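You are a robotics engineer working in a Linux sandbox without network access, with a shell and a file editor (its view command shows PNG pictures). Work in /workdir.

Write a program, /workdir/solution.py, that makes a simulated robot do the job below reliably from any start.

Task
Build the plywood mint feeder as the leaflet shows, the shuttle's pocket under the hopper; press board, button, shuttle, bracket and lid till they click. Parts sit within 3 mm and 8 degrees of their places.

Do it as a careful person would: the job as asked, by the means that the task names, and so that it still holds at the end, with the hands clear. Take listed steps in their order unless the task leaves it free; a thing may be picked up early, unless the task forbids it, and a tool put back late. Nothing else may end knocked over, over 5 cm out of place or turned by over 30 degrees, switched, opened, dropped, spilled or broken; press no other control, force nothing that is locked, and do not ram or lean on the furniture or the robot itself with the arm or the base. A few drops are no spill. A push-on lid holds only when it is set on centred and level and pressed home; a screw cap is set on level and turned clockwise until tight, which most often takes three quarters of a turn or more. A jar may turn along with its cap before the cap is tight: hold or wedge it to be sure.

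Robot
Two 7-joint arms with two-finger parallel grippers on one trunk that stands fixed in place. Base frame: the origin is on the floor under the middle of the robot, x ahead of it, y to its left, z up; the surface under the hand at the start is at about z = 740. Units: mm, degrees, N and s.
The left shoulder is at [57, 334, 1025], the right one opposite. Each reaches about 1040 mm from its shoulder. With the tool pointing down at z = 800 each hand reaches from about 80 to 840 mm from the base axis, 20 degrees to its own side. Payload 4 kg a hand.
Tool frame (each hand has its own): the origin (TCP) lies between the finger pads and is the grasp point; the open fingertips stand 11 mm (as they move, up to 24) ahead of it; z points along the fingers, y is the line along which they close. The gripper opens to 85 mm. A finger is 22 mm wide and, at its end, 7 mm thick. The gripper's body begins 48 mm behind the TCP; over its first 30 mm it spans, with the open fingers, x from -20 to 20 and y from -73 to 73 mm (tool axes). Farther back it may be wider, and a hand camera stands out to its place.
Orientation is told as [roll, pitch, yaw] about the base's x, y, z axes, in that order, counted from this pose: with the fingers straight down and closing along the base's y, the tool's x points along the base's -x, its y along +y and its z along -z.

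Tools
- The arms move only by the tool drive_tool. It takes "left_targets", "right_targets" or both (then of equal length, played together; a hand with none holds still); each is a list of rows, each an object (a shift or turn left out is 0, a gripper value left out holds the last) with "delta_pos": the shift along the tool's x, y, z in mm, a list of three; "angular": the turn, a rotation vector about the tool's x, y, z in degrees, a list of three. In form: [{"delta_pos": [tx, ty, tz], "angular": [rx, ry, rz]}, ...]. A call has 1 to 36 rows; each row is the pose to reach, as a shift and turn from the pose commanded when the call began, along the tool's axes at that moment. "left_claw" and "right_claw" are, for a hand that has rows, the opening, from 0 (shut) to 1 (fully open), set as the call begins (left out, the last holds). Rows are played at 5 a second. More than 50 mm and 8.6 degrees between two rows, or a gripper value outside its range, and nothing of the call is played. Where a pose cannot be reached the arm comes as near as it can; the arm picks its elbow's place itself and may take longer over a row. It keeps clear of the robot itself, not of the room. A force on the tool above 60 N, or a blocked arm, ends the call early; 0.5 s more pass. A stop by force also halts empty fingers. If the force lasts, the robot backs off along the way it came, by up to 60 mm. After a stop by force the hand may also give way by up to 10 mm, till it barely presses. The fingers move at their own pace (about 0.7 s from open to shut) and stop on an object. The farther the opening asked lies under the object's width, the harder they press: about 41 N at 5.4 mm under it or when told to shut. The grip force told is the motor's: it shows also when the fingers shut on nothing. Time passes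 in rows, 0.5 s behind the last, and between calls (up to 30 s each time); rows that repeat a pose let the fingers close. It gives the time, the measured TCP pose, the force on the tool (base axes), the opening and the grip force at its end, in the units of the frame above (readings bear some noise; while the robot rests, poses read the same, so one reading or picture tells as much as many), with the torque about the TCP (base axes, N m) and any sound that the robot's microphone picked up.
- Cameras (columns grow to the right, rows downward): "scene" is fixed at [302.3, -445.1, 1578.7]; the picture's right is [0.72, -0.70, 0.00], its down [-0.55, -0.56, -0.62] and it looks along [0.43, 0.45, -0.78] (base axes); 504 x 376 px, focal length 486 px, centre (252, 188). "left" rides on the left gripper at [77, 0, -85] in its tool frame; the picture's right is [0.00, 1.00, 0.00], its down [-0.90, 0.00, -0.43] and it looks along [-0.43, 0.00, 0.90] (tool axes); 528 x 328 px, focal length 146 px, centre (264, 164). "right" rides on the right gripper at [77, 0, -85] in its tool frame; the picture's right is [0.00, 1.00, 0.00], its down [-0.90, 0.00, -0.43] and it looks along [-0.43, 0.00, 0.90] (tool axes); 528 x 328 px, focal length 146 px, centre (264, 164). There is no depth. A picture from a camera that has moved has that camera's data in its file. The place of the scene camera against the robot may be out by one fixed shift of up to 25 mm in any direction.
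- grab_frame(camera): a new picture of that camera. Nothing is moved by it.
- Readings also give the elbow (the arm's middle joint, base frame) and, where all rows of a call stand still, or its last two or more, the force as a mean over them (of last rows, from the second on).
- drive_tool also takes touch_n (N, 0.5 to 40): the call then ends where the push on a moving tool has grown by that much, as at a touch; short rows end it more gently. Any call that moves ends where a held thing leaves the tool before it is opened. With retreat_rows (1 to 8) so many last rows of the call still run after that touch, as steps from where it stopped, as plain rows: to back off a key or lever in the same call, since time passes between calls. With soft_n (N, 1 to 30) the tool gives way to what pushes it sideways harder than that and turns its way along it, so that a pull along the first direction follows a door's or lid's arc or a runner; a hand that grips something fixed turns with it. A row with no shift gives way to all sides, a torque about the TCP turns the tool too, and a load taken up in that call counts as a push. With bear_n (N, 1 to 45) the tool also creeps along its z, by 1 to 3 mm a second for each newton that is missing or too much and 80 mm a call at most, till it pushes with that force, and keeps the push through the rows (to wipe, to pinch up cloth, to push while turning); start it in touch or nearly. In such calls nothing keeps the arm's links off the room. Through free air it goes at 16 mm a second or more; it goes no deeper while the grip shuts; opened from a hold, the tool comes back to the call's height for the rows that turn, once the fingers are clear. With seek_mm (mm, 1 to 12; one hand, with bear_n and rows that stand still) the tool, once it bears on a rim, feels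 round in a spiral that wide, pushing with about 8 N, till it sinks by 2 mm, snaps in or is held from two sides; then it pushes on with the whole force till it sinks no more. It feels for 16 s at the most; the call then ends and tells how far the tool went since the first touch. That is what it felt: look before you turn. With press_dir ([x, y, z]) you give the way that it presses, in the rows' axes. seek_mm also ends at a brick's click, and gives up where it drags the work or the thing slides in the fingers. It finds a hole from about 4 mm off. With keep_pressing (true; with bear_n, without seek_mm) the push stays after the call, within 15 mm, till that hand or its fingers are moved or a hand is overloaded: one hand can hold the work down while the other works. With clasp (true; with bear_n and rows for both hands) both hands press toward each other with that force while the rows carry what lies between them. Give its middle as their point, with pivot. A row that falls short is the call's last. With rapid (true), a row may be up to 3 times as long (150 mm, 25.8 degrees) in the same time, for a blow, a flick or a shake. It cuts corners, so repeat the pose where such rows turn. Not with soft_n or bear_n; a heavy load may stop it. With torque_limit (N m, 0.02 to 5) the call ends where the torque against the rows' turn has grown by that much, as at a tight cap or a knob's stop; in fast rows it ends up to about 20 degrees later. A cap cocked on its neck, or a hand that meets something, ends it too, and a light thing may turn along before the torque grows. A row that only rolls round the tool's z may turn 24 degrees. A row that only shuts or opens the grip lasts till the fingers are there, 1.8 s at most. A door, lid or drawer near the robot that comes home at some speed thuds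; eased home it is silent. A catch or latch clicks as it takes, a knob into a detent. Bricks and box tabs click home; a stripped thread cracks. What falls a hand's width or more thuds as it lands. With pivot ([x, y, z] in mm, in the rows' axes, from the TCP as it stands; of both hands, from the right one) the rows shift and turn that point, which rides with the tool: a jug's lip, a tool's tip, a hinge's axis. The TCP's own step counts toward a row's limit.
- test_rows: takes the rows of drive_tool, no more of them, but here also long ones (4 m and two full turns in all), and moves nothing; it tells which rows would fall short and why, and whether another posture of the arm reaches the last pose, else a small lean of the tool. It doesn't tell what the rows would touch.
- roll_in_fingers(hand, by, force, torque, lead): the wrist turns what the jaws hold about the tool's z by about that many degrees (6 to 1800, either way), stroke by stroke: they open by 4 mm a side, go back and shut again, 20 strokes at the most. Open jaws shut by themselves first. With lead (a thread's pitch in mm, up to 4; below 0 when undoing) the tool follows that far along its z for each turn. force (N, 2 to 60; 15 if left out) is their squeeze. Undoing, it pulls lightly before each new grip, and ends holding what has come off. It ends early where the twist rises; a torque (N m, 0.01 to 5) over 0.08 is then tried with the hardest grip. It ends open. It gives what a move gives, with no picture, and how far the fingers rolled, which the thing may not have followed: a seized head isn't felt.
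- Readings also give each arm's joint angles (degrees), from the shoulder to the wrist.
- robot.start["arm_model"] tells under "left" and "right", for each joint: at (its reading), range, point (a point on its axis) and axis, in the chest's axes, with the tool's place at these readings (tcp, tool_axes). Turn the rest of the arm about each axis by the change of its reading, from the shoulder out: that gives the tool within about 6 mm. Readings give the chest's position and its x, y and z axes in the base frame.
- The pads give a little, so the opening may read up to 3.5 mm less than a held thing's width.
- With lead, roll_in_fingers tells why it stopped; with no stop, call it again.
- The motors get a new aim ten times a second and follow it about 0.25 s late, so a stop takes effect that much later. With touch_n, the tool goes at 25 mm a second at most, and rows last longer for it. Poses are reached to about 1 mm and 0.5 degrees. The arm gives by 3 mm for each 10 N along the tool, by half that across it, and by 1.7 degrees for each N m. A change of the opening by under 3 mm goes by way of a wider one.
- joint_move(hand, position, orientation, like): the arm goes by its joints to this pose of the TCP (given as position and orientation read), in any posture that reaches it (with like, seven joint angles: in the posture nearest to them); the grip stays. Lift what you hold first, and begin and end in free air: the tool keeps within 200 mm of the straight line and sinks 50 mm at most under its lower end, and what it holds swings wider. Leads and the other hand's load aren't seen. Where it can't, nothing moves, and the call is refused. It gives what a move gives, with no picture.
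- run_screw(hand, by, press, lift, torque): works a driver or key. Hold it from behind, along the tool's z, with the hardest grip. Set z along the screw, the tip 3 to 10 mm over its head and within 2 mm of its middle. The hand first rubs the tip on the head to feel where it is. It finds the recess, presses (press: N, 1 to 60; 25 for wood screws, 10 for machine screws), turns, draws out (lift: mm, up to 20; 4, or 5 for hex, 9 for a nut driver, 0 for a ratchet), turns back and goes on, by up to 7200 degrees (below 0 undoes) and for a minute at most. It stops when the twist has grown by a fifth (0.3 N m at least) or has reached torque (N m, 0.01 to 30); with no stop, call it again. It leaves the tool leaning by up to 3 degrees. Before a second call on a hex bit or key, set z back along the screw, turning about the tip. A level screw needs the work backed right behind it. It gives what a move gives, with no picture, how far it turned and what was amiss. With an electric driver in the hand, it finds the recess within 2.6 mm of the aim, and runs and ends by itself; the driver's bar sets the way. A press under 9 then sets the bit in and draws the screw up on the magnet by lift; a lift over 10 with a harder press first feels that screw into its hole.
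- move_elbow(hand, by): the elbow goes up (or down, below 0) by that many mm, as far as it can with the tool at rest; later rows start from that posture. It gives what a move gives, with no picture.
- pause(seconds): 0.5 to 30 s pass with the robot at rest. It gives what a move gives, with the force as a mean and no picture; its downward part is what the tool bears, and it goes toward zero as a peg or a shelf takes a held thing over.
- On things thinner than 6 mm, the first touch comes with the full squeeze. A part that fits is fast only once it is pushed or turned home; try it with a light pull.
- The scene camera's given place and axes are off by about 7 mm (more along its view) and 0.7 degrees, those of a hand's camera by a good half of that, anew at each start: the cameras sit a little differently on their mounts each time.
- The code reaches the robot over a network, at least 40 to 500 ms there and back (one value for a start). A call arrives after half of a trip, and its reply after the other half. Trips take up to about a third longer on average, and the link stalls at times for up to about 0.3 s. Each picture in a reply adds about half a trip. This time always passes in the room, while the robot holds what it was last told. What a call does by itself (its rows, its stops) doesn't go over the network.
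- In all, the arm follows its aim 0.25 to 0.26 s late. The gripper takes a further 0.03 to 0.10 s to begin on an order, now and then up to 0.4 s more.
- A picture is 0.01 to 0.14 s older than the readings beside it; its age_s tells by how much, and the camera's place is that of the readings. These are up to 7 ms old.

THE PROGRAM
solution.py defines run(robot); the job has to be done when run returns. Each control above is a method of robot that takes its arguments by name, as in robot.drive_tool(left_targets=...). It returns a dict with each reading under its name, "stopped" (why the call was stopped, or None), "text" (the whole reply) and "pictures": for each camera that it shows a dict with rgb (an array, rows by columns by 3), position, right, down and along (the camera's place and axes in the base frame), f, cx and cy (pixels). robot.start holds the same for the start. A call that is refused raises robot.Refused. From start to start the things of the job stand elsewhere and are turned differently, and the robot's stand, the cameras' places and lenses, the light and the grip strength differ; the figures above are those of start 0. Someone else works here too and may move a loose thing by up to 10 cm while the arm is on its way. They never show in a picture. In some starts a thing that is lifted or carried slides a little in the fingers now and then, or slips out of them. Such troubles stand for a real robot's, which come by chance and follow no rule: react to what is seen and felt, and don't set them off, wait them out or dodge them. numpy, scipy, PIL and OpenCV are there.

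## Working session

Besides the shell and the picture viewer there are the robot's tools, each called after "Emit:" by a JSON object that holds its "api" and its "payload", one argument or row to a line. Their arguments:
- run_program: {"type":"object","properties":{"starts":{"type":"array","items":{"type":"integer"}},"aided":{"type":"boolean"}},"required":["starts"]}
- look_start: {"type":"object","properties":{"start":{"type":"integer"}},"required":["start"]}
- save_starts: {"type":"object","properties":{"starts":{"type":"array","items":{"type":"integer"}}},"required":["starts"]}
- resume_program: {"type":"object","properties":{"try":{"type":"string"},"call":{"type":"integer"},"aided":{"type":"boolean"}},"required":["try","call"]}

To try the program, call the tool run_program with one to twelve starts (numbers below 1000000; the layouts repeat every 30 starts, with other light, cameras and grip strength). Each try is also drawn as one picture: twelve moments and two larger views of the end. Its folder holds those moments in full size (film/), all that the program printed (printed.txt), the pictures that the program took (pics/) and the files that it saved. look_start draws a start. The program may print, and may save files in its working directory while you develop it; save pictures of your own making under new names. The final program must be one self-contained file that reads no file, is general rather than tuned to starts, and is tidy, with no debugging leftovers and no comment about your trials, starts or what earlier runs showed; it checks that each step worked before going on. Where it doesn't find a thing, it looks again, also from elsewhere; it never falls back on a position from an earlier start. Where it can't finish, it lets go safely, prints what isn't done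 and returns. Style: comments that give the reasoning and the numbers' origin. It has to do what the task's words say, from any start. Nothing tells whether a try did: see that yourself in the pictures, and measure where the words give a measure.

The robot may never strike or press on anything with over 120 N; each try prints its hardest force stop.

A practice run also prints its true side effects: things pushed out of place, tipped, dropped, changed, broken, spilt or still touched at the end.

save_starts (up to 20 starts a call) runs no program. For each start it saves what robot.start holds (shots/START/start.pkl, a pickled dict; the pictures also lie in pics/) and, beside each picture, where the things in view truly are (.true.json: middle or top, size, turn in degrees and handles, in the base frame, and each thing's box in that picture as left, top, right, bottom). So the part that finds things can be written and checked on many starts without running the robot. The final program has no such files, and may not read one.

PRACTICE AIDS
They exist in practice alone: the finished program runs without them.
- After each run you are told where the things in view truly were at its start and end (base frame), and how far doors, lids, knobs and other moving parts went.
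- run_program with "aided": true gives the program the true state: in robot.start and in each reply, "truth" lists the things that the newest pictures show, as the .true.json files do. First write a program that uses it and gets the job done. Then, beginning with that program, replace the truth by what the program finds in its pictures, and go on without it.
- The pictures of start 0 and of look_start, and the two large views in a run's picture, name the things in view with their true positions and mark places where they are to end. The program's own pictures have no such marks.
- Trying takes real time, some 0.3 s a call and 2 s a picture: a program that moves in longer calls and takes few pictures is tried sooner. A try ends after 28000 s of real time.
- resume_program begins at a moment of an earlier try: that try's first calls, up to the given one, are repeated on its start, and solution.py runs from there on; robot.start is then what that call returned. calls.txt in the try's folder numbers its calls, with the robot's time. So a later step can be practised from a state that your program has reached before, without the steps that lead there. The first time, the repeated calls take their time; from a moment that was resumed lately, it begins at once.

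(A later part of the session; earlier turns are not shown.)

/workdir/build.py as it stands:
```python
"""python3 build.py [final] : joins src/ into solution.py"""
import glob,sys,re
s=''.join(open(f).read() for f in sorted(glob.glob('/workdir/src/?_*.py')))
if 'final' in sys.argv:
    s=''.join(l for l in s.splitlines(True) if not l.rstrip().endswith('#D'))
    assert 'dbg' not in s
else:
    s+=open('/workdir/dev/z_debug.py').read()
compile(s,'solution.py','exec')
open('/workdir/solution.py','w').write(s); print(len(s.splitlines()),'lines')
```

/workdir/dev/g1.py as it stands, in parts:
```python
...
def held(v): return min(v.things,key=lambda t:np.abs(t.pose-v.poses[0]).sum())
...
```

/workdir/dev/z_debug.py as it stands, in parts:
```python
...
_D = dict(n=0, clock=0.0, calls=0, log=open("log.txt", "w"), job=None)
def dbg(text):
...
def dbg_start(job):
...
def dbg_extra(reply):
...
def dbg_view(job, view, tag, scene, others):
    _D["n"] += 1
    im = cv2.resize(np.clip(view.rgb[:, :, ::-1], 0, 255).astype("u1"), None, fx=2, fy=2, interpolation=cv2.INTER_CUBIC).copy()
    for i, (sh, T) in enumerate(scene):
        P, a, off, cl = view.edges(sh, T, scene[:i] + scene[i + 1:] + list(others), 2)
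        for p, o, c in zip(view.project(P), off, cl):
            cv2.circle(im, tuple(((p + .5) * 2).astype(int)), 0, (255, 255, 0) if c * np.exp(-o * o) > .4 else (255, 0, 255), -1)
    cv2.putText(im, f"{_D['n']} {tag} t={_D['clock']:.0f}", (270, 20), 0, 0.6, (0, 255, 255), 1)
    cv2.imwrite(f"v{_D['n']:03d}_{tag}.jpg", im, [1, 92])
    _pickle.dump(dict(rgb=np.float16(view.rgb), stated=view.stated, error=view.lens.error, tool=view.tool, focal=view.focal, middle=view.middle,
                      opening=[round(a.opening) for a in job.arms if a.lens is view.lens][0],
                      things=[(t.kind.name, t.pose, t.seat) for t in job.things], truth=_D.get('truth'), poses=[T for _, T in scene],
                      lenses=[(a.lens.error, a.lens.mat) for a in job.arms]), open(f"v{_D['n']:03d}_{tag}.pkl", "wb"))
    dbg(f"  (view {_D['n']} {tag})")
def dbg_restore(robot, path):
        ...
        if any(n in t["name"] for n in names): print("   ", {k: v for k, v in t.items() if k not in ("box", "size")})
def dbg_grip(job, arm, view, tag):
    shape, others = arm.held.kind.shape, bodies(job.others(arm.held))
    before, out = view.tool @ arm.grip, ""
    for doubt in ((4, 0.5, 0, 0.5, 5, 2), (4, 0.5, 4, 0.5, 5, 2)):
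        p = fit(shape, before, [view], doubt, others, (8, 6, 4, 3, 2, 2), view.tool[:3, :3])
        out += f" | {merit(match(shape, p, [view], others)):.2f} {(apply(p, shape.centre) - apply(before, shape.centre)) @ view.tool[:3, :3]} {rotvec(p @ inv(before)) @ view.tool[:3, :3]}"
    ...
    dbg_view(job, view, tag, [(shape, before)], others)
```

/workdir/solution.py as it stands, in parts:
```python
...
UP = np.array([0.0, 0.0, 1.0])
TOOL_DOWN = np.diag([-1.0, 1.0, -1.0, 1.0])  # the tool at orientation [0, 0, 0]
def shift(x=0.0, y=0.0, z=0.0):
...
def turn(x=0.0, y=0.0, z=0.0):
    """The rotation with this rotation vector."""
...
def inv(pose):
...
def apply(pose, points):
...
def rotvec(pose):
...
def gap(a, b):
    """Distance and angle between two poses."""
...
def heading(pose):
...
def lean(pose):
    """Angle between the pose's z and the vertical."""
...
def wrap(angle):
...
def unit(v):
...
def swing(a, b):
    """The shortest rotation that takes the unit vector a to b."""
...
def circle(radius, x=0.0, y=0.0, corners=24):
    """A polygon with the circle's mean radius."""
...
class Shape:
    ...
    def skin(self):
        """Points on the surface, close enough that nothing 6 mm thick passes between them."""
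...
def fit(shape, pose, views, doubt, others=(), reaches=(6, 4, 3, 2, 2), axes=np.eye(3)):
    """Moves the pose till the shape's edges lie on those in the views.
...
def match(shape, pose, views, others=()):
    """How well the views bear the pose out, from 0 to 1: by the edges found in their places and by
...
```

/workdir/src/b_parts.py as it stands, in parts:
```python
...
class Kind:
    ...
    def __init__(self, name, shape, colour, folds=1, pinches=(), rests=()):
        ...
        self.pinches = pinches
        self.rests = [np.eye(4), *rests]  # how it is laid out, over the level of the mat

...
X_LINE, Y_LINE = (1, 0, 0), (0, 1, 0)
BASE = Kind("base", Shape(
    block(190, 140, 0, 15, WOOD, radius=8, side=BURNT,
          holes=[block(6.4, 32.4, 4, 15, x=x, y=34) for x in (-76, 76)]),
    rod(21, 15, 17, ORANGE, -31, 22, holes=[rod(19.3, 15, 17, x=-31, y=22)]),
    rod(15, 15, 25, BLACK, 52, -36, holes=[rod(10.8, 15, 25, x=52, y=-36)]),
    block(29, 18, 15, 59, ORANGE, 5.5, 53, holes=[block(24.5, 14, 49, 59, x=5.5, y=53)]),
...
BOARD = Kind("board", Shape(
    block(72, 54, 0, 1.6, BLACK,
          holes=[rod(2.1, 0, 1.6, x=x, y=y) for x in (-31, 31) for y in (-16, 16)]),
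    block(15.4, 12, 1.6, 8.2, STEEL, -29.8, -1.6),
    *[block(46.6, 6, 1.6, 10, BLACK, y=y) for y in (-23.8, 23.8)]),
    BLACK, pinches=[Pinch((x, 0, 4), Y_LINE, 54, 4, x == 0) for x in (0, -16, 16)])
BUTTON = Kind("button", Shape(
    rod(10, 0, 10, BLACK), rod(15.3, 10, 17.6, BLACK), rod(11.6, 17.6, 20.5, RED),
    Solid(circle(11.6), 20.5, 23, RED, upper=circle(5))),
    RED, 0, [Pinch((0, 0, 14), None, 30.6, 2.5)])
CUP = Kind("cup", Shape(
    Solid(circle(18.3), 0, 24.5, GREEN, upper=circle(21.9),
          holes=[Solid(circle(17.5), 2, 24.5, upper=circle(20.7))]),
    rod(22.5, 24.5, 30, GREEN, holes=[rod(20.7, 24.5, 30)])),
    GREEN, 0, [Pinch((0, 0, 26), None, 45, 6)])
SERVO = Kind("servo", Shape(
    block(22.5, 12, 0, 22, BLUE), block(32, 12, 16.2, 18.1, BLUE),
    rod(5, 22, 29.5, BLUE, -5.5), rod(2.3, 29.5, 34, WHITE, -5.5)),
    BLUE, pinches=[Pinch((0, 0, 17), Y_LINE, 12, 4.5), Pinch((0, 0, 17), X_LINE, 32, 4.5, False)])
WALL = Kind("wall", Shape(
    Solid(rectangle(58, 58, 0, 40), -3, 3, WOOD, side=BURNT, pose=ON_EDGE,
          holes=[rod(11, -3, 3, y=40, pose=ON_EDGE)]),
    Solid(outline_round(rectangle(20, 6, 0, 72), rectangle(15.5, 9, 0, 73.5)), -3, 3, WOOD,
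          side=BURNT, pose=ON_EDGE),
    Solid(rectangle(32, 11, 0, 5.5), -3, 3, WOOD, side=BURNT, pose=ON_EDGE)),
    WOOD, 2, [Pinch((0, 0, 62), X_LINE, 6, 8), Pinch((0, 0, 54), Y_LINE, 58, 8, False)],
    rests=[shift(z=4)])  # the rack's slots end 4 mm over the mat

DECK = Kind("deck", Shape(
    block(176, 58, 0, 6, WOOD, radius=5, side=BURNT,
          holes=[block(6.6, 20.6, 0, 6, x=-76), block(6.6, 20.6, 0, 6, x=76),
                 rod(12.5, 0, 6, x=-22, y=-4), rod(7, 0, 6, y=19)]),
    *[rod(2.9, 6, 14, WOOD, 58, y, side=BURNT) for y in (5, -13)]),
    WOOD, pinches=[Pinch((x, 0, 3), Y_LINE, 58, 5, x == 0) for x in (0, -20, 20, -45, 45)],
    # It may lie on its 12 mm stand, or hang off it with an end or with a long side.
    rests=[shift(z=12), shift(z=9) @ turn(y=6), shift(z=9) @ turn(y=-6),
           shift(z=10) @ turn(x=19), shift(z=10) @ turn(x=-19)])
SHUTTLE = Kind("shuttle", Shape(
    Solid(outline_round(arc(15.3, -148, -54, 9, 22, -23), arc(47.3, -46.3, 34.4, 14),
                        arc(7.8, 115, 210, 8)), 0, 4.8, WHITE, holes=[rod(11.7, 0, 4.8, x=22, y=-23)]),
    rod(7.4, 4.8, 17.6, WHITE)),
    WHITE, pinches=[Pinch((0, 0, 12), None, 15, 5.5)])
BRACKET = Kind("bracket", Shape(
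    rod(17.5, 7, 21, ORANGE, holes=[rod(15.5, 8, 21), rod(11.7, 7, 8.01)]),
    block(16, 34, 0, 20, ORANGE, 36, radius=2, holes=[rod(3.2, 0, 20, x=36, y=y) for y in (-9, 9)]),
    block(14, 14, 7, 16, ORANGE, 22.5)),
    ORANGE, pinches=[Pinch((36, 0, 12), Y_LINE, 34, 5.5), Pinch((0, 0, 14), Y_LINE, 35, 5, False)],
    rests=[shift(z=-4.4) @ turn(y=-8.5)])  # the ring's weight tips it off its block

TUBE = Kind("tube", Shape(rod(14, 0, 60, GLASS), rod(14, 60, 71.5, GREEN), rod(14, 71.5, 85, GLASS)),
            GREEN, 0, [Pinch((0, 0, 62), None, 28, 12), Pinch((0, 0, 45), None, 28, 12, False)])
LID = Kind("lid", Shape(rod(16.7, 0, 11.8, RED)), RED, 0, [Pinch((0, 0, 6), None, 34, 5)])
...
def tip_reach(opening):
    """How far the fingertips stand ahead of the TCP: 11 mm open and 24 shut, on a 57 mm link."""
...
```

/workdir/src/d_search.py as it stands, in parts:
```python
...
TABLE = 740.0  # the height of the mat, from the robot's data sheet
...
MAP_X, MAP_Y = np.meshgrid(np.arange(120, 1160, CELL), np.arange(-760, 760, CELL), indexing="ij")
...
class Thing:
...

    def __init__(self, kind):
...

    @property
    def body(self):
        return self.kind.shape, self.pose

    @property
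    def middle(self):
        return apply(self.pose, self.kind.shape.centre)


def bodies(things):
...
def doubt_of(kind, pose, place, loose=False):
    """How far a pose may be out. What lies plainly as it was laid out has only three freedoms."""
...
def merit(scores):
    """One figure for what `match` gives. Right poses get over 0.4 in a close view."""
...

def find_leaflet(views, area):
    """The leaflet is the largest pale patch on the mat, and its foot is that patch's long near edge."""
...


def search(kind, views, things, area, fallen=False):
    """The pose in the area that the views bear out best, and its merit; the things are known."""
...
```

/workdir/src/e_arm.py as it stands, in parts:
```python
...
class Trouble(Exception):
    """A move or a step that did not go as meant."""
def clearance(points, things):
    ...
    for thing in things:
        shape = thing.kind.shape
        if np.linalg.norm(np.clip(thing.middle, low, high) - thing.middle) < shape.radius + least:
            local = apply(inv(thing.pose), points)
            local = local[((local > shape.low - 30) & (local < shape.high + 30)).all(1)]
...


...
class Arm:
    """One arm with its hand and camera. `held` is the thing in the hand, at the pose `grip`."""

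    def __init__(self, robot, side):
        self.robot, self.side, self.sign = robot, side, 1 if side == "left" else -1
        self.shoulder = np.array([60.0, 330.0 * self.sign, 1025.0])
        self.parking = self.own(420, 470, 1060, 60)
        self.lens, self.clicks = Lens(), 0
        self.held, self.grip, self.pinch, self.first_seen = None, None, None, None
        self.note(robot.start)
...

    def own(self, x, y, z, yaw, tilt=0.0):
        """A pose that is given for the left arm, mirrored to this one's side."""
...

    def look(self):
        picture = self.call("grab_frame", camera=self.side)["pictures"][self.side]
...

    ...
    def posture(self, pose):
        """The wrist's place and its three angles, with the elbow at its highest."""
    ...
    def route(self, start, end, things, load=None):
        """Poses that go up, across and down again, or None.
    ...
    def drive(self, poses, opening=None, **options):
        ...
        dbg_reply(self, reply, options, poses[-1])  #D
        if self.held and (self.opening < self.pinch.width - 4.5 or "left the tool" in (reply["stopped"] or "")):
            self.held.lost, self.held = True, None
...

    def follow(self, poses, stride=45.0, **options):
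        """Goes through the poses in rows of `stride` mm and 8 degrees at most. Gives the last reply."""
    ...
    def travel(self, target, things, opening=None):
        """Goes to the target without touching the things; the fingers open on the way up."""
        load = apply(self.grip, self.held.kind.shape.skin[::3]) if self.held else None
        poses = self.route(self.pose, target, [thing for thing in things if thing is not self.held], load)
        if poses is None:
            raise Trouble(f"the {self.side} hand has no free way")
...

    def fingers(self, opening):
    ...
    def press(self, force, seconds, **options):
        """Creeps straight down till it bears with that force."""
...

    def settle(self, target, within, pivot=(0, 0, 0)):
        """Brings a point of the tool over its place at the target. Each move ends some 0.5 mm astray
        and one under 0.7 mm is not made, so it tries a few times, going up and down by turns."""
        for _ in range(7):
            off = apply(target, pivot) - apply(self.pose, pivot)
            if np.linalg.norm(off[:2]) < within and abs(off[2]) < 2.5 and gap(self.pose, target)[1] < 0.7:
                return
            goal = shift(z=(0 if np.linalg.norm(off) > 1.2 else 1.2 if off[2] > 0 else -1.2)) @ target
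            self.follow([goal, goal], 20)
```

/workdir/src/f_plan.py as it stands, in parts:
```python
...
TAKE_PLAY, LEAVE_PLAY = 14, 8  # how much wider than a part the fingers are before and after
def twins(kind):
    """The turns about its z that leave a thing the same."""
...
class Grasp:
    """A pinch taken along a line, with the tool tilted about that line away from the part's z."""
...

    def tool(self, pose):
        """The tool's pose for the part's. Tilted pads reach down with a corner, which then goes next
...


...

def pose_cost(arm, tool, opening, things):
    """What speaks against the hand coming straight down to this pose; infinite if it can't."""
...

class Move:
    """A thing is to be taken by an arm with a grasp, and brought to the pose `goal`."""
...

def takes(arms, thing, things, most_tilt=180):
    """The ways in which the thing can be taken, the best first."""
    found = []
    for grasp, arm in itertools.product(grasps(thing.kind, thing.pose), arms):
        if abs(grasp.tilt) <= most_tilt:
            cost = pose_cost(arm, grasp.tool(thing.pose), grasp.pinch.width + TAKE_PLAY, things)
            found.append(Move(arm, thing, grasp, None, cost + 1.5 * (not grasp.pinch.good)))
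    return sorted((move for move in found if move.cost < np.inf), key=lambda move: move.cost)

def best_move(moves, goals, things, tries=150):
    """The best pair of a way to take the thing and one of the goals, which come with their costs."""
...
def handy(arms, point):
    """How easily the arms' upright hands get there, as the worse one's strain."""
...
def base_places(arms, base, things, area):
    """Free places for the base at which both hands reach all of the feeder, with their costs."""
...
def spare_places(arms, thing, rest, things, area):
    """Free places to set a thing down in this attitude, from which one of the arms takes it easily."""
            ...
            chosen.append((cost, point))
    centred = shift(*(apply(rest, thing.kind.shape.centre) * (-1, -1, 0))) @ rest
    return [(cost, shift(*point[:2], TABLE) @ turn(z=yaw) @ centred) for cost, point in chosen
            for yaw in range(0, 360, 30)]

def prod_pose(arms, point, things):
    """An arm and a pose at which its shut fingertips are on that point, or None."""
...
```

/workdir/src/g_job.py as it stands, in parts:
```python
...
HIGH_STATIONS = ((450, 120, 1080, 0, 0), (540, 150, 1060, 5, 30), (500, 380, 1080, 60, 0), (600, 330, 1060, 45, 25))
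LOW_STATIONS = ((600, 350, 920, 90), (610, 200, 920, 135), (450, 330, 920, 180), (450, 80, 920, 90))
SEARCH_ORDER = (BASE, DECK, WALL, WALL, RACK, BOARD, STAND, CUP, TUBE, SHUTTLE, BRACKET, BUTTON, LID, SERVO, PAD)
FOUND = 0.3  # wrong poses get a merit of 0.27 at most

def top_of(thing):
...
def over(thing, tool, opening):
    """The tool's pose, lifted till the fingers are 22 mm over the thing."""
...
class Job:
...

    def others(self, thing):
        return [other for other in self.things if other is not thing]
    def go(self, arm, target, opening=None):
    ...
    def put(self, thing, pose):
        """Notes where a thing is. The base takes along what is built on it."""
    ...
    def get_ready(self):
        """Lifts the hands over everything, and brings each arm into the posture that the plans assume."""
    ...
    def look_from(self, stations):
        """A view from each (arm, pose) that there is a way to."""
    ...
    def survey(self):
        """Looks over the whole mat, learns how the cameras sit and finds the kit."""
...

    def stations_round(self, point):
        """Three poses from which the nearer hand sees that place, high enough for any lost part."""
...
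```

```bash
cd /workdir && cp -r src dev/src_015 && python3 - <<'EOF'
p='/workdir/src/f_plan.py'; s=open(p).read()
old=s[s.index("    def tool(self, pose):"):s.index("def pose_cost(")]
new='''    def askew(self, pose):
        """Whether the line slopes by over 6 degrees: a hand rolled that far meets the table first."""
        return abs((pose @ self.frame)[2, 1]) > 0.1

    def tool(self, pose):
        """The tool's pose for the part's.

        On a sloping line the fingers close level, and reach past its lower end. Tilted pads reach
        down with a corner, which goes next to the pinch's middle and no deeper than the fingertips
        would. The fingers stay 1 mm over the table.
        """
        tool, depth, half = pose @ self.frame, self.pinch.depth, self.pinch.width / 2
        if self.askew(pose):
            line = tool[:3, 1]
            tool = shift(*tool[:3, 3] - half * abs(line[2]) * UP) @ swing(line, unit(line * (1, 1, 0))) \\
                @ shift(*-tool[:3, 3]) @ tool
        tip, middle = tip_reach(2 * half - 2), tool[2, 3]
        tool = tool @ shift(max(0, 11 - depth) * np.clip(2 * tool[2, 0], -1, 1), 0, depth - tip)
        lowest = apply(tool, [(x, y * (half + 11), tip) for x in (-11, 11) for y in (-1, 1)])[:, 2]
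        rise = max(0, middle - depth - lowest.reshape(2, 2).mean(1).min(), TABLE + 1 - lowest.min())
        return shift(z=rise) @ tool


def grasps(kind, pose):
    """The grasps whose line is about level and whose tool comes from above."""
    for pinch in kind.pinches:
        if pinch.line is not None:
            lines = [pinch.line, -pinch.line]
        else:
            level = heading(inv(pose)) if lean(pose) < 5 else math.degrees(math.atan2(pose[2, 1], pose[2, 0]))
            lines = [turn(z=level + angle)[:3, 0] for angle in range(0, 360, 15)]
        for line in lines:
            if abs(pose[2, :3] @ line) < (0.55 if pinch.line is not None else 0.1):
                options = [Grasp(pinch, line, tilt) for tilt in range(-165, 181, 15)]
                yield from (grasp for grasp in options if (pose @ grasp.frame)[2, 2] < -0.35)


'''
s=s.replace(old,new)
s=s.replace('''def takes(arms, thing, things, most_tilt=180):
    """The ways in which the thing can be taken, the best first."""
    found = []
    for grasp, arm in itertools.product(grasps(thing.kind, thing.pose), arms):
        if abs(grasp.tilt) <= most_tilt:
            cost = pose_cost(arm, grasp.tool(thing.pose), grasp.pinch.width + TAKE_PLAY, things)
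            found.append(Move(arm, thing, grasp, None, cost + 1.5 * (not grasp.pinch.good)))
''','''def takes(arms, thing, things):
    """The ways in which the thing can be taken, the best first."""
    found = []
    for grasp, arm in itertools.product(grasps(thing.kind, thing.pose), arms):
        cost = pose_cost(arm, grasp.tool(thing.pose), grasp.pinch.width + TAKE_PLAY, things)
        cost += 1.5 * (not grasp.pinch.good) + grasp.askew(thing.pose)
        found.append(Move(arm, thing, grasp, None, cost))
''')
s=s.replace('''    centred = shift(*(apply(rest, thing.kind.shape.centre) * (-1, -1, 0))) @ rest
''','''    shape = thing.kind.shape
    centred = shift(*-apply(rest, shape.centre)[:2], -apply(rest, shape.corners)[:, 2].min()) @ rest
''')
s=s.replace('''def prod_pose(''','''def best_drop(arm, goals, things):
    """The best of the goals, which come with their costs, for the thing that the arm holds."""
    others, options = [thing for thing in things if thing is not arm.held], []
    for cost, goal in goals:
        tool = goal @ inv(arm.grip)
        cost += pose_cost(arm, tool, arm.width + LEAVE_PLAY, others)
        options.append((cost + abs(arm.posture(tool)[4] - arm.posture(arm.pose)[4]) / 400, goal))
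    for cost, goal in sorted(options, key=lambda option: option[0])[:40]:
        if cost < np.inf and arm.route(arm.pose, goal @ inv(arm.grip), others, arm.load):
            return goal
    return None


def prod_pose(''')
open(p,'w').write(s)

p='/workdir/src/e_arm.py'; s=open(p).read()
s=s.replace('''    """One arm with its hand and camera. `held` is the thing in the hand, at the pose `grip`."""
''','''    """One arm with its hand and camera.

    `held` is the thing in the hand, `grip` its pose in the tool's frame and `width` the opening on
    it. `seen` is that pose as the hand's camera makes it out, to compare later pictures with.
    """
''')
s=s.replace("self.held, self.grip, self.pinch, self.first_seen = None, None, None, None","self.held = self.grip = self.width = self.seen = None")
s=s.replace('''    def look(self):''','''    @property
    def load(self):
        """Points on the held thing, in the tool's frame."""
        return apply(self.grip, self.held.kind.shape.skin[::3]) if self.held else None

    def look(self):''')
s=s.replace('''(self.opening < self.pinch.width - 4.5 or''','''(self.opening < 2 or''')
s=s.replace('''        load = apply(self.grip, self.held.kind.shape.skin[::3]) if self.held else None
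        poses = self.route(self.pose, target, [thing for thing in things if thing is not self.held], load)
''','''        poses = self.route(self.pose, target, [thing for thing in things if thing is not self.held], self.load)
''')
old=s[s.index("    def settle("):]
new='''    def settle(self, target, within, pivot=(0, 0, 0)):
        """Brings a point of the tool over its place at the target, unless it touches something.

        Each move ends some 0.5 mm astray and one under 0.7 mm is not made, so it tries a few times,
        going up and down by turns.
        """
        for _ in range(7):
            off = apply(target, pivot) - apply(self.pose, pivot)
            if np.linalg.norm(off[:2]) < within and abs(off[2]) < 2.5 and gap(self.pose, target)[1] < 0.7:
                return
            goal = shift(z=(0 if np.linalg.norm(off) > 1.2 else 1.2 if off[2] > 0 else -1.2)) @ target
            feel = {"touch_n": 5} if off[2] < -3 else {}
            if self.follow([goal, goal], 5 if feel else 20, **feel)["stopped"]:
                return
'''
s=s.replace(old,new)
open(p,'w').write(s)

p='/workdir/src/g_job.py'; s=open(p).read()
head=s[:s.index("    def stations_round(")]
head=head.replace('''FOUND = 0.3''','''# Where a part is tried, beside its seat: there twice, then on a ring as wide as the seats' lead-ins.
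FEELING = [(0, 0), (0, 0), *circle(1.7, corners=6)[[0, 3, 1, 4, 2, 5]]]
FOUND = 0.3''')
head=head.replace('''    def others(self, thing):''','''    @property
    def holder(self):
        return next((arm for arm in self.arms if arm.held), None)

    def others(self, thing):''')
head=head.replace('''            if not any(each.held for each in self.arms if each is not arm) \\
                    and arm.route(arm.pose, pose, self.things):
''','''            if self.holder in (arm, None) and arm.route(arm.pose, pose, self.others(arm.held), arm.load):
''')
tail='''    def safe_height(self, arm):
        """The TCP's height at which the hand and its load pass over the feeder and any loose part."""
        top = max([TABLE + TUBE.shape.high[2]] + [top_of(thing) for thing in self.kit if thing.seat is not None])
        return top + 30 + max(24, arm.load[:, 2].max() if arm.held else 0)

    def stations_round(self, point):
        """Three poses from which the nearer hand sees that place."""
        arm = self.holder or self.arms[int(point[1] < 0)]
        way = (point - arm.shoulder) * (1, 1, 0)
        place = arm.shoulder + unit(way) * np.clip(np.linalg.norm(way), 380, 610)
        ahead = math.degrees(math.atan2(way[1], way[0])) + 180
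        return [(arm, shift(*place[:2], self.safe_height(arm) + 20) @ turn(z=ahead + side) @ TOOL_DOWN)
                for side in (-115, 0, 115)]

    def near(self, point, radius):
        return self.area & (np.hypot(MAP_X - point[0], MAP_Y - point[1]) < radius)

    def find_again(self, thing):
        """Looks for a lost thing: round its last place, then over the whole mat."""
        wide = [(arm, arm.own(x, y, max(z, self.safe_height(arm)), *angles))
                for arm in self.arms for x, y, z, *angles in LOW_STATIONS + HIGH_STATIONS[1::2]]
        rounds = [(wide, self.area)]
        if thing.pose is not None:
            rounds.insert(0, (self.stations_round(thing.middle), self.near(thing.middle, 200)))
        views, things = [], self.others(self.holder and self.holder.held)
        for stations, area in rounds:
            views += self.look_from(stations)
            options = [search(thing.kind, views, things, area)]
            if thing.pose is not None:
                options.append(refit(thing.kind, thing.pose, views[:3], things, thing is not self.base))
            if max(worth for _, worth in options) < 0.6 and thing is not self.base:
                options.append(search(thing.kind, views, things, area, fallen=True))
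            pose, worth = max(options, key=lambda option: option[1])
            dbg(f"find again {thing.kind.name} {[round(float(w), 2) for _, w in options]} {None if pose is None else (pose[:3, 3], round(heading(pose)), round(lean(pose)))} {dbg_off(thing.kind, pose)}")  #D
            for view in views[-3:]:  #D
                dbg_view(self, view, "again", [] if pose is None else [(thing.kind.shape, pose)], bodies(self.things))  #D
            if worth > FOUND:
                return self.put(thing, pose)
        raise Trouble(f"the {thing.kind.name} was not found")

    def confirm(self, thing, view):
        """Fits a loose thing anew in a close view; gives how far it is from where it was thought to be.

        Some things look much the same after a half turn, and any may have been moved by 10 cm.
        """
        shape, others, options = thing.kind.shape, bodies(self.others(thing)), []
        for angle in (0, 180) if thing.kind in (BOARD, SERVO, DECK) else (0,):
            pose = thing.pose @ shift(*shape.centre) @ turn(z=angle) @ shift(*-shape.centre)
            pose = fit(shape, pose, [view], doubt_of(thing.kind, pose, 3) * (1, 1, 0.1, 0.5, 0.5, 1), others)
            options.append((pose, merit(match(shape, pose, [view], others))))
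        pose, worth = max(options, key=lambda option: option[1])
        moved = worth < 0.55 and search(thing.kind, [view], self.others(thing), self.near(thing.middle, 130))[1] > worth + 0.12
        dbg(f"confirm {thing.kind.name} {[round(float(o[1]), 2) for o in options]} moved {np.round(gap(pose, thing.pose), 1)} {moved} {dbg_off(thing.kind, pose)}")  #D
        dbg_view(self, view, "confirm", [(shape, pose)], others)  #D
        if moved or worth < FOUND:
            thing.lost = True
            raise Trouble(f"the {thing.kind.name} is not where it was")
        off = gap(pose, thing.pose)
        self.put(thing, pose)
        return off

    # --- Handling ---

    def see_grip(self, arm, view, grip, doubt, reaches):
        """Fits the held thing in its hand's view; also gives how much better that fits than `grip`."""
        shape, others = arm.held.kind.shape, bodies(self.others(arm.held))
        poses = [view.tool @ grip, fit(shape, view.tool @ grip, [view], doubt, others, reaches, view.tool[:3, :3])]
        before, after = (merit(match(shape, pose, [view], others)) for pose in poses)
        dbg_grip(self, arm, view, poses, before, after)  #D
        return inv(view.tool) @ poses[1], after - before

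    def track_grip(self, arm, view):
        """Follows a part that has slid or turned between the pads. Light and background alone change
        the merit by up to 0.12, so it takes more than that."""
        seen, gain = self.see_grip(arm, view, arm.seen, (3, 0, 2, 0, 5, 0), (8, 6, 4, 3, 2, 2))
        if gain > 0.18:
            print(f"The {arm.held.kind.name} has shifted in the fingers.")
            arm.grip, arm.seen = seen @ inv(arm.seen) @ arm.grip, seen
            arm.held.pose = arm.pose @ arm.grip

    def take(self, move):
        arm, thing, grasp, pinch = move.arm, move.thing, move.grasp, move.grasp.pinch
        opening = pinch.width + TAKE_PLAY
        self.go(arm, over(thing, grasp.tool(thing.pose), opening), opening)
        if self.confirm(thing, arm.look())[1] > 90:
            raise Trouble(f"the {thing.kind.name} lies the other way round")
        tool = grasp.tool(thing.pose)
        arm.settle(shift(z=-16) @ over(thing, tool, opening), 1.2)
        for _ in range(2):
            if gap(arm.pose, tool)[0] > 1.5 and abs(arm.force[2]) < 3:
                arm.follow([tool], 4, touch_n=8)
        dbg(f"take {thing.kind.name} {arm.side} tilt {grasp.tilt} good {pinch.good} askew {grasp.askew(thing.pose)} off {(inv(tool) @ arm.pose)[:3, 3]}")  #D
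        thing.lost = True  # unless all goes well, the fingers may have pushed it
        if arm.pose[2, 3] > tool[2, 3] + 3:
            raise Trouble(f"the fingers did not get round the {thing.kind.name}")
        arm.fingers(0)
        grip = inv(arm.pose) @ thing.pose
        middle, line = apply(grip, pinch.middle), grip[:3, :3] @ grasp.frame[:3, 1]
        if not pinch.width * line[1] - 3.5 < arm.opening < pinch.width + 3:
            dbg(f"  opening {arm.opening} for {pinch.width}")  #D
            arm.fingers(opening)
            raise Trouble(f"the fingers did not close on the {thing.kind.name}")
        # The pads bring the part to their middle, and turn flat sides square to them.
        square = np.eye(4) if pinch.line is None or grasp.askew(thing.pose) else swing(line, np.array(Y_LINE))
        arm.grip = shift(middle[0], 0, middle[2]) @ square @ shift(*-middle) @ grip
        arm.held, arm.width, thing.lost = thing, arm.opening, False
        arm.seen = self.see_grip(arm, arm.look(), arm.grip, (2, 1, 0, 1, 2, 2), (4, 3, 2, 2, 2))[0]

    def let_go(self, arm):
        thing, arm.held = arm.held, None
        arm.fingers(arm.width + LEAVE_PLAY)
        arm.follow([over(thing, arm.pose, arm.opening)], 12)

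    def set_down(self, arm, goal):
        thing = arm.held
        self.go(arm, shift(z=20) @ goal @ inv(arm.grip))
        self.track_grip(arm, arm.look())
        arm.settle(shift(z=6) @ goal @ inv(arm.grip), 2)
        arm.press(4, 2.4)
        dbg(f"set down {thing.kind.name} lean {lean(goal):.0f} off {(thing.pose - goal)[:3, 3]} force {arm.force}")  #D
        thing.lost = True
        self.let_go(arm)
        self.put(thing, shift(*(thing.pose - goal)[:2, 3]) @ goal)
        self.confirm(thing, arm.look())

    def resting_places(self, thing, arms):
        """Lists of places to set a thing down, from which one of the arms takes it easily: upright,
        then lying nearer to upright than it is, and last of all just as it is."""
        kind = thing.kind
        nearer = sorted((rest for rest in kind.falls if 30 < lean(rest) < lean(thing.pose) - 30), key=lean)
        for rest in [kind.rests[0], *nearer, thing.pose]:
            goals = spare_places(arms, thing, rest, self.things, self.area)
            if any(rest is other for other in nearer):
                goals = [(cost, goal @ twin) for cost, goal in goals[:36] for twin in twins(kind)]
            yield goals

    def move_aside(self, thing, moves, arms):
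        for goals in self.resting_places(thing, arms):
            for first in range(0, len(moves), 12):
                move = best_move(moves[first:first + 12], goals, self.things)
                if move:
                    self.take(move)
                    return self.set_down(move.arm, move.goal)
        raise Trouble(f"there is no way to take the {thing.kind.name}")

    def put_away(self, arm):
        for goals in self.resting_places(arm.held, [arm]):
            goal = best_drop(arm, goals, self.things)
            if goal is not None:
                return self.set_down(arm, goal)
        raise Trouble(f"there is no place for the {arm.held.kind.name}")

    def fetch_base(self):
        """Brings the base to where both hands reach all of it, if it isn't there and there is room."""
        places = base_places(self.arms, self.base, self.things, self.area)
        if places and not any(pose is self.base.pose for _, pose in places):
            move = best_move(takes(self.arms, self.base, self.things), places[:200], self.things)
            if move:
                self.take(move)
                self.set_down(move.arm, move.goal)

    # --- Building ---

    def missing_clicks(self, more=0):
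        return more + sum(step.click_point is not None and step.part is not None for step in self.steps) \\
            - sum(arm.clicks for arm in self.arms)

    def track_base(self, views):
        others = bodies(self.others(self.base))
        pose = fit(BASE.shape, self.base.pose, views, (3, 3, 0, 0, 0, 2), others)
        worth = merit(match(BASE.shape, pose, views, others))
        dbg(f"  base {worth:.2f} shift {(pose - self.base.pose)[:2, 3]} turn {wrap(heading(pose) - heading(self.base.pose)):.2f} {dbg_off(BASE, pose)}")  #D
        if worth < 0.5:  # the base is large and sharp, and gets over 0.6 in its right place
            self.base.lost = True
            raise Trouble("the base is not where it was")
        self.put(self.base, pose)

    def seats(self, step):
        """The poses in the base's frame at which the step's part is right."""
        seat = step.seat
        if step.host:
            play = step.host.part.seat @ inv(step.host.seat)
            seat = shift(*(apply(play, seat[:3, 3]) - seat[:3, 3])[:2]) @ seat
        return [seat @ twin for twin in twins(step.kind)]

    def misfit(self, step, pose):
        """How far that pose is from the step's seat, as a share of the 3 mm and 8 degrees allowed."""
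        local, centre = inv(self.base.pose) @ pose, step.kind.shape.centre
        angle = min(gap(local, seat)[1] for seat in self.seats(step)) if step.kind.folds else lean(local)
        return max(np.linalg.norm(apply(local, centre) - apply(self.seats(step)[0], centre)) / 3, angle / 8)

    def insert(self, arm, step, seat, beside):
        """Sets the held part on its seat, or that far beside it, and tells whether it went in.

        5 N seats a part that is over its place, and is too little to shove the base or to turn the part
        in the fingers. Only a part that has entered and has yet to click is pressed harder.
        """
        thing = arm.held

        def height():
            return thing.pose[2, 3] - TABLE - seat[2, 3]

        def above(rise):
            return self.base.pose @ shift(*beside, step.depth + rise) @ seat @ inv(arm.grip)

        def tell(what, reply=None):  #D
            dbg(f"  {what}: {(inv(self.base.pose @ seat) @ thing.pose)[:3, 3]} {rotvec(inv(self.base.pose @ seat) @ thing.pose)} F {arm.force} o {arm.opening} {dbg_extra(reply)}")  #D

        self.go(arm, above(16))
        view = arm.look()
        self.track_base([view])
        self.track_grip(arm, view)
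        arm.settle(above(3.5), 0.5, arm.grip[:3, 3])
        tell("settled")  #D
        reply = arm.press(5, 3)
        tell("5 N", reply)  #D
        for force in (10, 18) if step.click_point else ():
            if self.missing_clicks(1) > 0 and height() < step.depth - 1.5:
                reply = arm.press(force, 1.2)
                tell(f"{force} N", reply)  #D
        if step.click_point and self.missing_clicks(1) <= 0:
            return True
        return -4 < height() < min(2.5, step.depth / 2 + 0.5)

    def side_views(self, arm):
        """Views from where the hand is and from 90 mm beside that, which together give heights to 1 mm."""
        poses = [shift(z=rise) @ arm.pose @ shift(y=side) for rise in (15, 50, 90) for side in (-90, 90)]
        costs = [pose_cost(arm, shift(z=-12) @ pose, arm.opening, self.things) + pose[2, 3] / 50 for pose in poses]
        views = [arm.look()]
        if min(costs) < np.inf and arm.route(arm.pose, poses[np.argmin(costs)], self.things):
            self.go(arm, poses[np.argmin(costs)])
            views.append(arm.look())
        return views

    def accept(self, step, thing, pose):
        """Notes a part as built in. Its seat sets its height and keeps it level; the rest is play."""
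        local = inv(self.base.pose) @ pose
        middle = apply(local, step.kind.shape.centre)
        seat = shift(z=step.seat[2, 3]) @ turn(z=heading(local) * bool(step.kind.folds))
        thing.seat = shift(*(middle - apply(seat, step.kind.shape.centre))[:2]) @ seat
        thing.pose, thing.lost, step.part = self.base.pose @ thing.seat, False, thing

    def install(self, arm, step):
        """Puts the held part in, lets go of it and looks whether it is in its place."""
        thing = arm.held
        goal = best_drop(arm, [(0, self.base.pose @ seat) for seat in self.seats(step)], self.things)
        if goal is None:
            raise Trouble(f"the {arm.side} hand can't bring the {thing.kind.name} to its place")
        seat = inv(self.base.pose) @ goal
        if not any(self.insert(arm, step, seat, beside) for beside in FEELING):
            raise Trouble(f"the {thing.kind.name} did not go into its place")
        clicked = step.click_point and self.missing_clicks(1) <= 0
        if clicked:
            self.accept(step, thing, goal)
        self.let_go(arm)
        self.put(thing, self.base.pose @ seat)
        views = self.side_views(arm)
        self.track_base(views)
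        pose, worth = refit(thing.kind, self.base.pose @ seat, views, self.others(thing), True, 1.5)
        dbg(f"  seated {thing.kind.name} {worth:.2f} misfit {self.misfit(step, pose):.2f} {(inv(self.base.pose @ seat) @ pose)[:3, 3]} {rotvec(inv(self.base.pose @ seat) @ pose)} {dbg_off(thing.kind, pose)} {dbg_off(thing.kind, self.base.pose @ seat)}")  #D
        for view in views:  #D
            dbg_view(self, view, "seated", [(thing.kind.shape, pose)], bodies(self.others(thing)))  #D
        if worth > FOUND and self.misfit(step, pose) < 1:
            self.accept(step, thing, pose)
        elif not clicked:
            thing.lost = True
            raise Trouble(f"the {thing.kind.name} does not look right in its place")

    def press_home(self):
        """Presses on the clicking parts, the likeliest first, till as many have snapped as are built in.

        A push on the tube or the lid levers the bracket off its pegs, so that comes first and last.
        """
        steps = {step.kind: step for step in self.steps if step.part}
        for kind in (BRACKET, SHUTTLE, LID, BOARD, BUTTON, BRACKET):
            if kind in steps and self.missing_clicks() > 0:
                prod = prod_pose(self.arms, apply(steps[kind].part.pose, steps[kind].click_point), self.things)
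                if prod:
                    arm, tool = prod
                    self.go(arm, shift(z=18) @ tool, 0)
                    arm.settle(shift(z=8) @ tool, 1.2)
                    for force in (4, 10):
                        if self.missing_clicks() > 0:
                            reply = arm.press(force, 2)
                            dbg(f"prod {kind.name} {force} N {(arm.pose - tool)[:3, 3]} {arm.force} {dbg_extra(reply)}")  #D
                    arm.follow([shift(z=25) @ arm.pose], 12)
        self.arms[0].clicks += self.missing_clicks()

    def build(self, step):
        """One try at a step: the part goes into its place, or first to where it can be taken upright."""
        if self.holder:
            return self.install(self.holder, step)
        parts = [thing for thing in self.things if thing.kind is step.kind and thing.seat is None]
        for part in parts:
            if self.misfit(step, part.pose) < 1.3:  # it was lost from sight, and is in its place after all
                return self.accept(step, part, part.pose)
        # Of two walls, one that is already over the base goes first.
        parts = [part for part in parts if np.linalg.norm(part.middle - self.base.middle) < 110] or parts
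        goals = [(0, self.base.pose @ seat) for seat in self.seats(step)]
        moves = sorted((move for part in parts for move in takes(self.arms, part, self.things)), key=lambda move: move.cost)
        upright = [move for move in moves if abs(move.grasp.tilt) <= 15 and not move.grasp.askew(move.thing.pose)]
        move = best_move(upright, goals, self.things)
        if move:
            self.take(move)
            return self.install(move.arm, step)
        part = moves[0].thing if moves else parts[0]
        there = apply(goals[0][1], step.kind.pinches[0].middle)
        arms = [arm for arm in self.arms if handy([arm], there) < 1] or self.arms
        self.move_aside(part, [move for move in moves if move.thing is part], arms)

    def recover(self):
        """Lifts the hands after trouble, puts down what they hold and finds what is lost."""
        for arm in self.arms:
            if arm.pose[2, 3] < self.safe_height(arm):
                arm.follow([shift(z=self.safe_height(arm) - arm.pose[2, 3]) @ arm.pose], 15)
        if self.base.lost:
            self.find_again(self.base)
        elif self.holder:
            self.put_away(self.holder)
        for thing in self.kit:
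            if thing.lost and thing.kind.pinches:
                self.find_again(thing)

    def persist(self, done, action):
        troubled = False
        for _ in range(12):
            try:
                if troubled or any(thing.lost and thing.kind.pinches for thing in self.kit):
                    self.recover()
                troubled = False
                action()
                if done():
                    return
            except Trouble as trouble:
                print(f"Trying again: {trouble}.")
                dbg(f"TROUBLE {trouble}")  #D
                troubled = True
        raise Trouble("too many tries have failed")


def run(robot):
    job = Job(robot)
    dbg_start(job)  #D
    try:
        job.get_ready()
        job.survey()
        job.persist(lambda: True, job.fetch_base)
        for step in job.steps:
            job.persist(lambda: step.part, lambda: job.build(step))
            job.persist(lambda: True, job.press_home)
    except Trouble as trouble:
        print(f"Giving up: {trouble}.")
    for arm in job.arms:
        arm.travel(arm.parking, job.things)
    dbg_final(job)  #D
'''
open(p,'w').write(head+tail)

p='/workdir/src/d_search.py'; s=open(p).read()
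s=s.replace('''def find_leaflet(''','''def refit(kind, pose, views, things, loose, doubt=4):
    """The pose near this one that the views bear out best, and its merit."""
    pose = fit(kind.shape, pose, views, doubt_of(kind, pose, doubt, loose), bodies(things),
               [max(2, share * doubt) for share in (2, 1.5, 1, 0.7, 0, 0)])
    return pose, merit(match(kind.shape, pose, views, bodies(things)))


def find_leaflet(''')
open(p,'w').write(s)

p='/workdir/src/b_parts.py'; s=open(p).read()
s=s.replace('''self.rests = [np.eye(4), *rests]  # how it is laid out, over the level of the mat''','''self.rests = rests or [np.eye(4)]  # how it is laid out; first, how it stands on the bare mat''')
s=s.replace("rests=[shift(z=4)])  # the rack's","rests=[np.eye(4), shift(z=4)])  # the rack's")
s=s.replace("rests=[shift(z=12), shift(z=9) @ turn(y=6)","rests=[np.eye(4), shift(z=12), shift(z=9) @ turn(y=6)")
s=s.replace("rests=[shift(z=-4.4) @ turn(y=-8.5)])","rests=[shift(z=-4.4) @ turn(y=-8.5), np.eye(4)])")
open(p,'w').write(s)

p='/workdir/dev/z_debug.py'; s=open(p).read()
s=s[:s.index("def dbg_grip(")]+'''_NAMES = {'feeder base': BASE, 'micro servo': SERVO, 'catch cup': CUP, 'feeder wall': WALL, 'feeder deck': DECK, 'hopper tube': TUBE, 'feeder controller board': BOARD,
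          'feed button': BUTTON, 'mint shuttle': SHUTTLE, 'hopper bracket': BRACKET, 'hopper lid': LID}
def dbg_off(kind, pose, axes=np.eye(3)):
    """truth minus belief"""
    ts = [t for t in _D.get("truth") or [] if _NAMES.get(t["name"]) is kind]
    if not ts or pose is None: return ""
    c = apply(pose, kind.shape.centre); t = min(ts, key=lambda t: np.linalg.norm(t["centre"] - c))
    dy = wrap((t["yaw"] - heading(pose)) * kind.folds) / max(kind.folds, 1)
    return f"<T {(t['centre'] - c) @ axes} y{dy:.0f} t{t['tilt']}/{lean(pose):.0f}>"
def dbg_grip(job, arm, view, poses, before, after):
    shape, R = arm.held.kind.shape, view.tool[:3, :3]
    tag = "hover" if arm.seen is not None and np.allclose(poses[0], view.tool @ arm.seen) else "taken"
    dbg(f"  grip {tag} {arm.held.kind.name} o {arm.opening} {before:.2f} {after:.2f} {(apply(poses[1], shape.centre) - apply(poses[0], shape.centre)) @ R} {rotvec(poses[1] @ inv(poses[0])) @ R} {dbg_off(arm.held.kind, view.tool @ arm.grip, R)}")
    dbg_view(job, view, tag, [(shape, poses[0])], bodies(job.others(arm.held)))
def dbg_final(job):
    truth = {}
    for cam in ("left", "right", "scene"):
        for t in job.arms[0].robot.grab_frame(camera=cam).get("truth", []): truth[t["name"], tuple(t["centre"])] = t
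    _D["truth"] = list(truth.values())
    dbg("FINAL base " + dbg_off(BASE, job.base.pose))
    for step in job.steps:
        dbg(f"FINAL {step.kind.name} {step.part is not None} {dbg_off(step.kind, job.base.pose @ step.seat, job.base.pose[:3, :3])}")
'''
s=s.replace('''    dbg(f"  (view {_D['n']} {tag})")''','''    _D["log"].write(f"(v{_D['n']})")''')
open(p,'w').write(s)
EOF
python3 build.py && python3 -m pyflakes solution.py 2>/dev/null | head
```

```text
1863 lines
```

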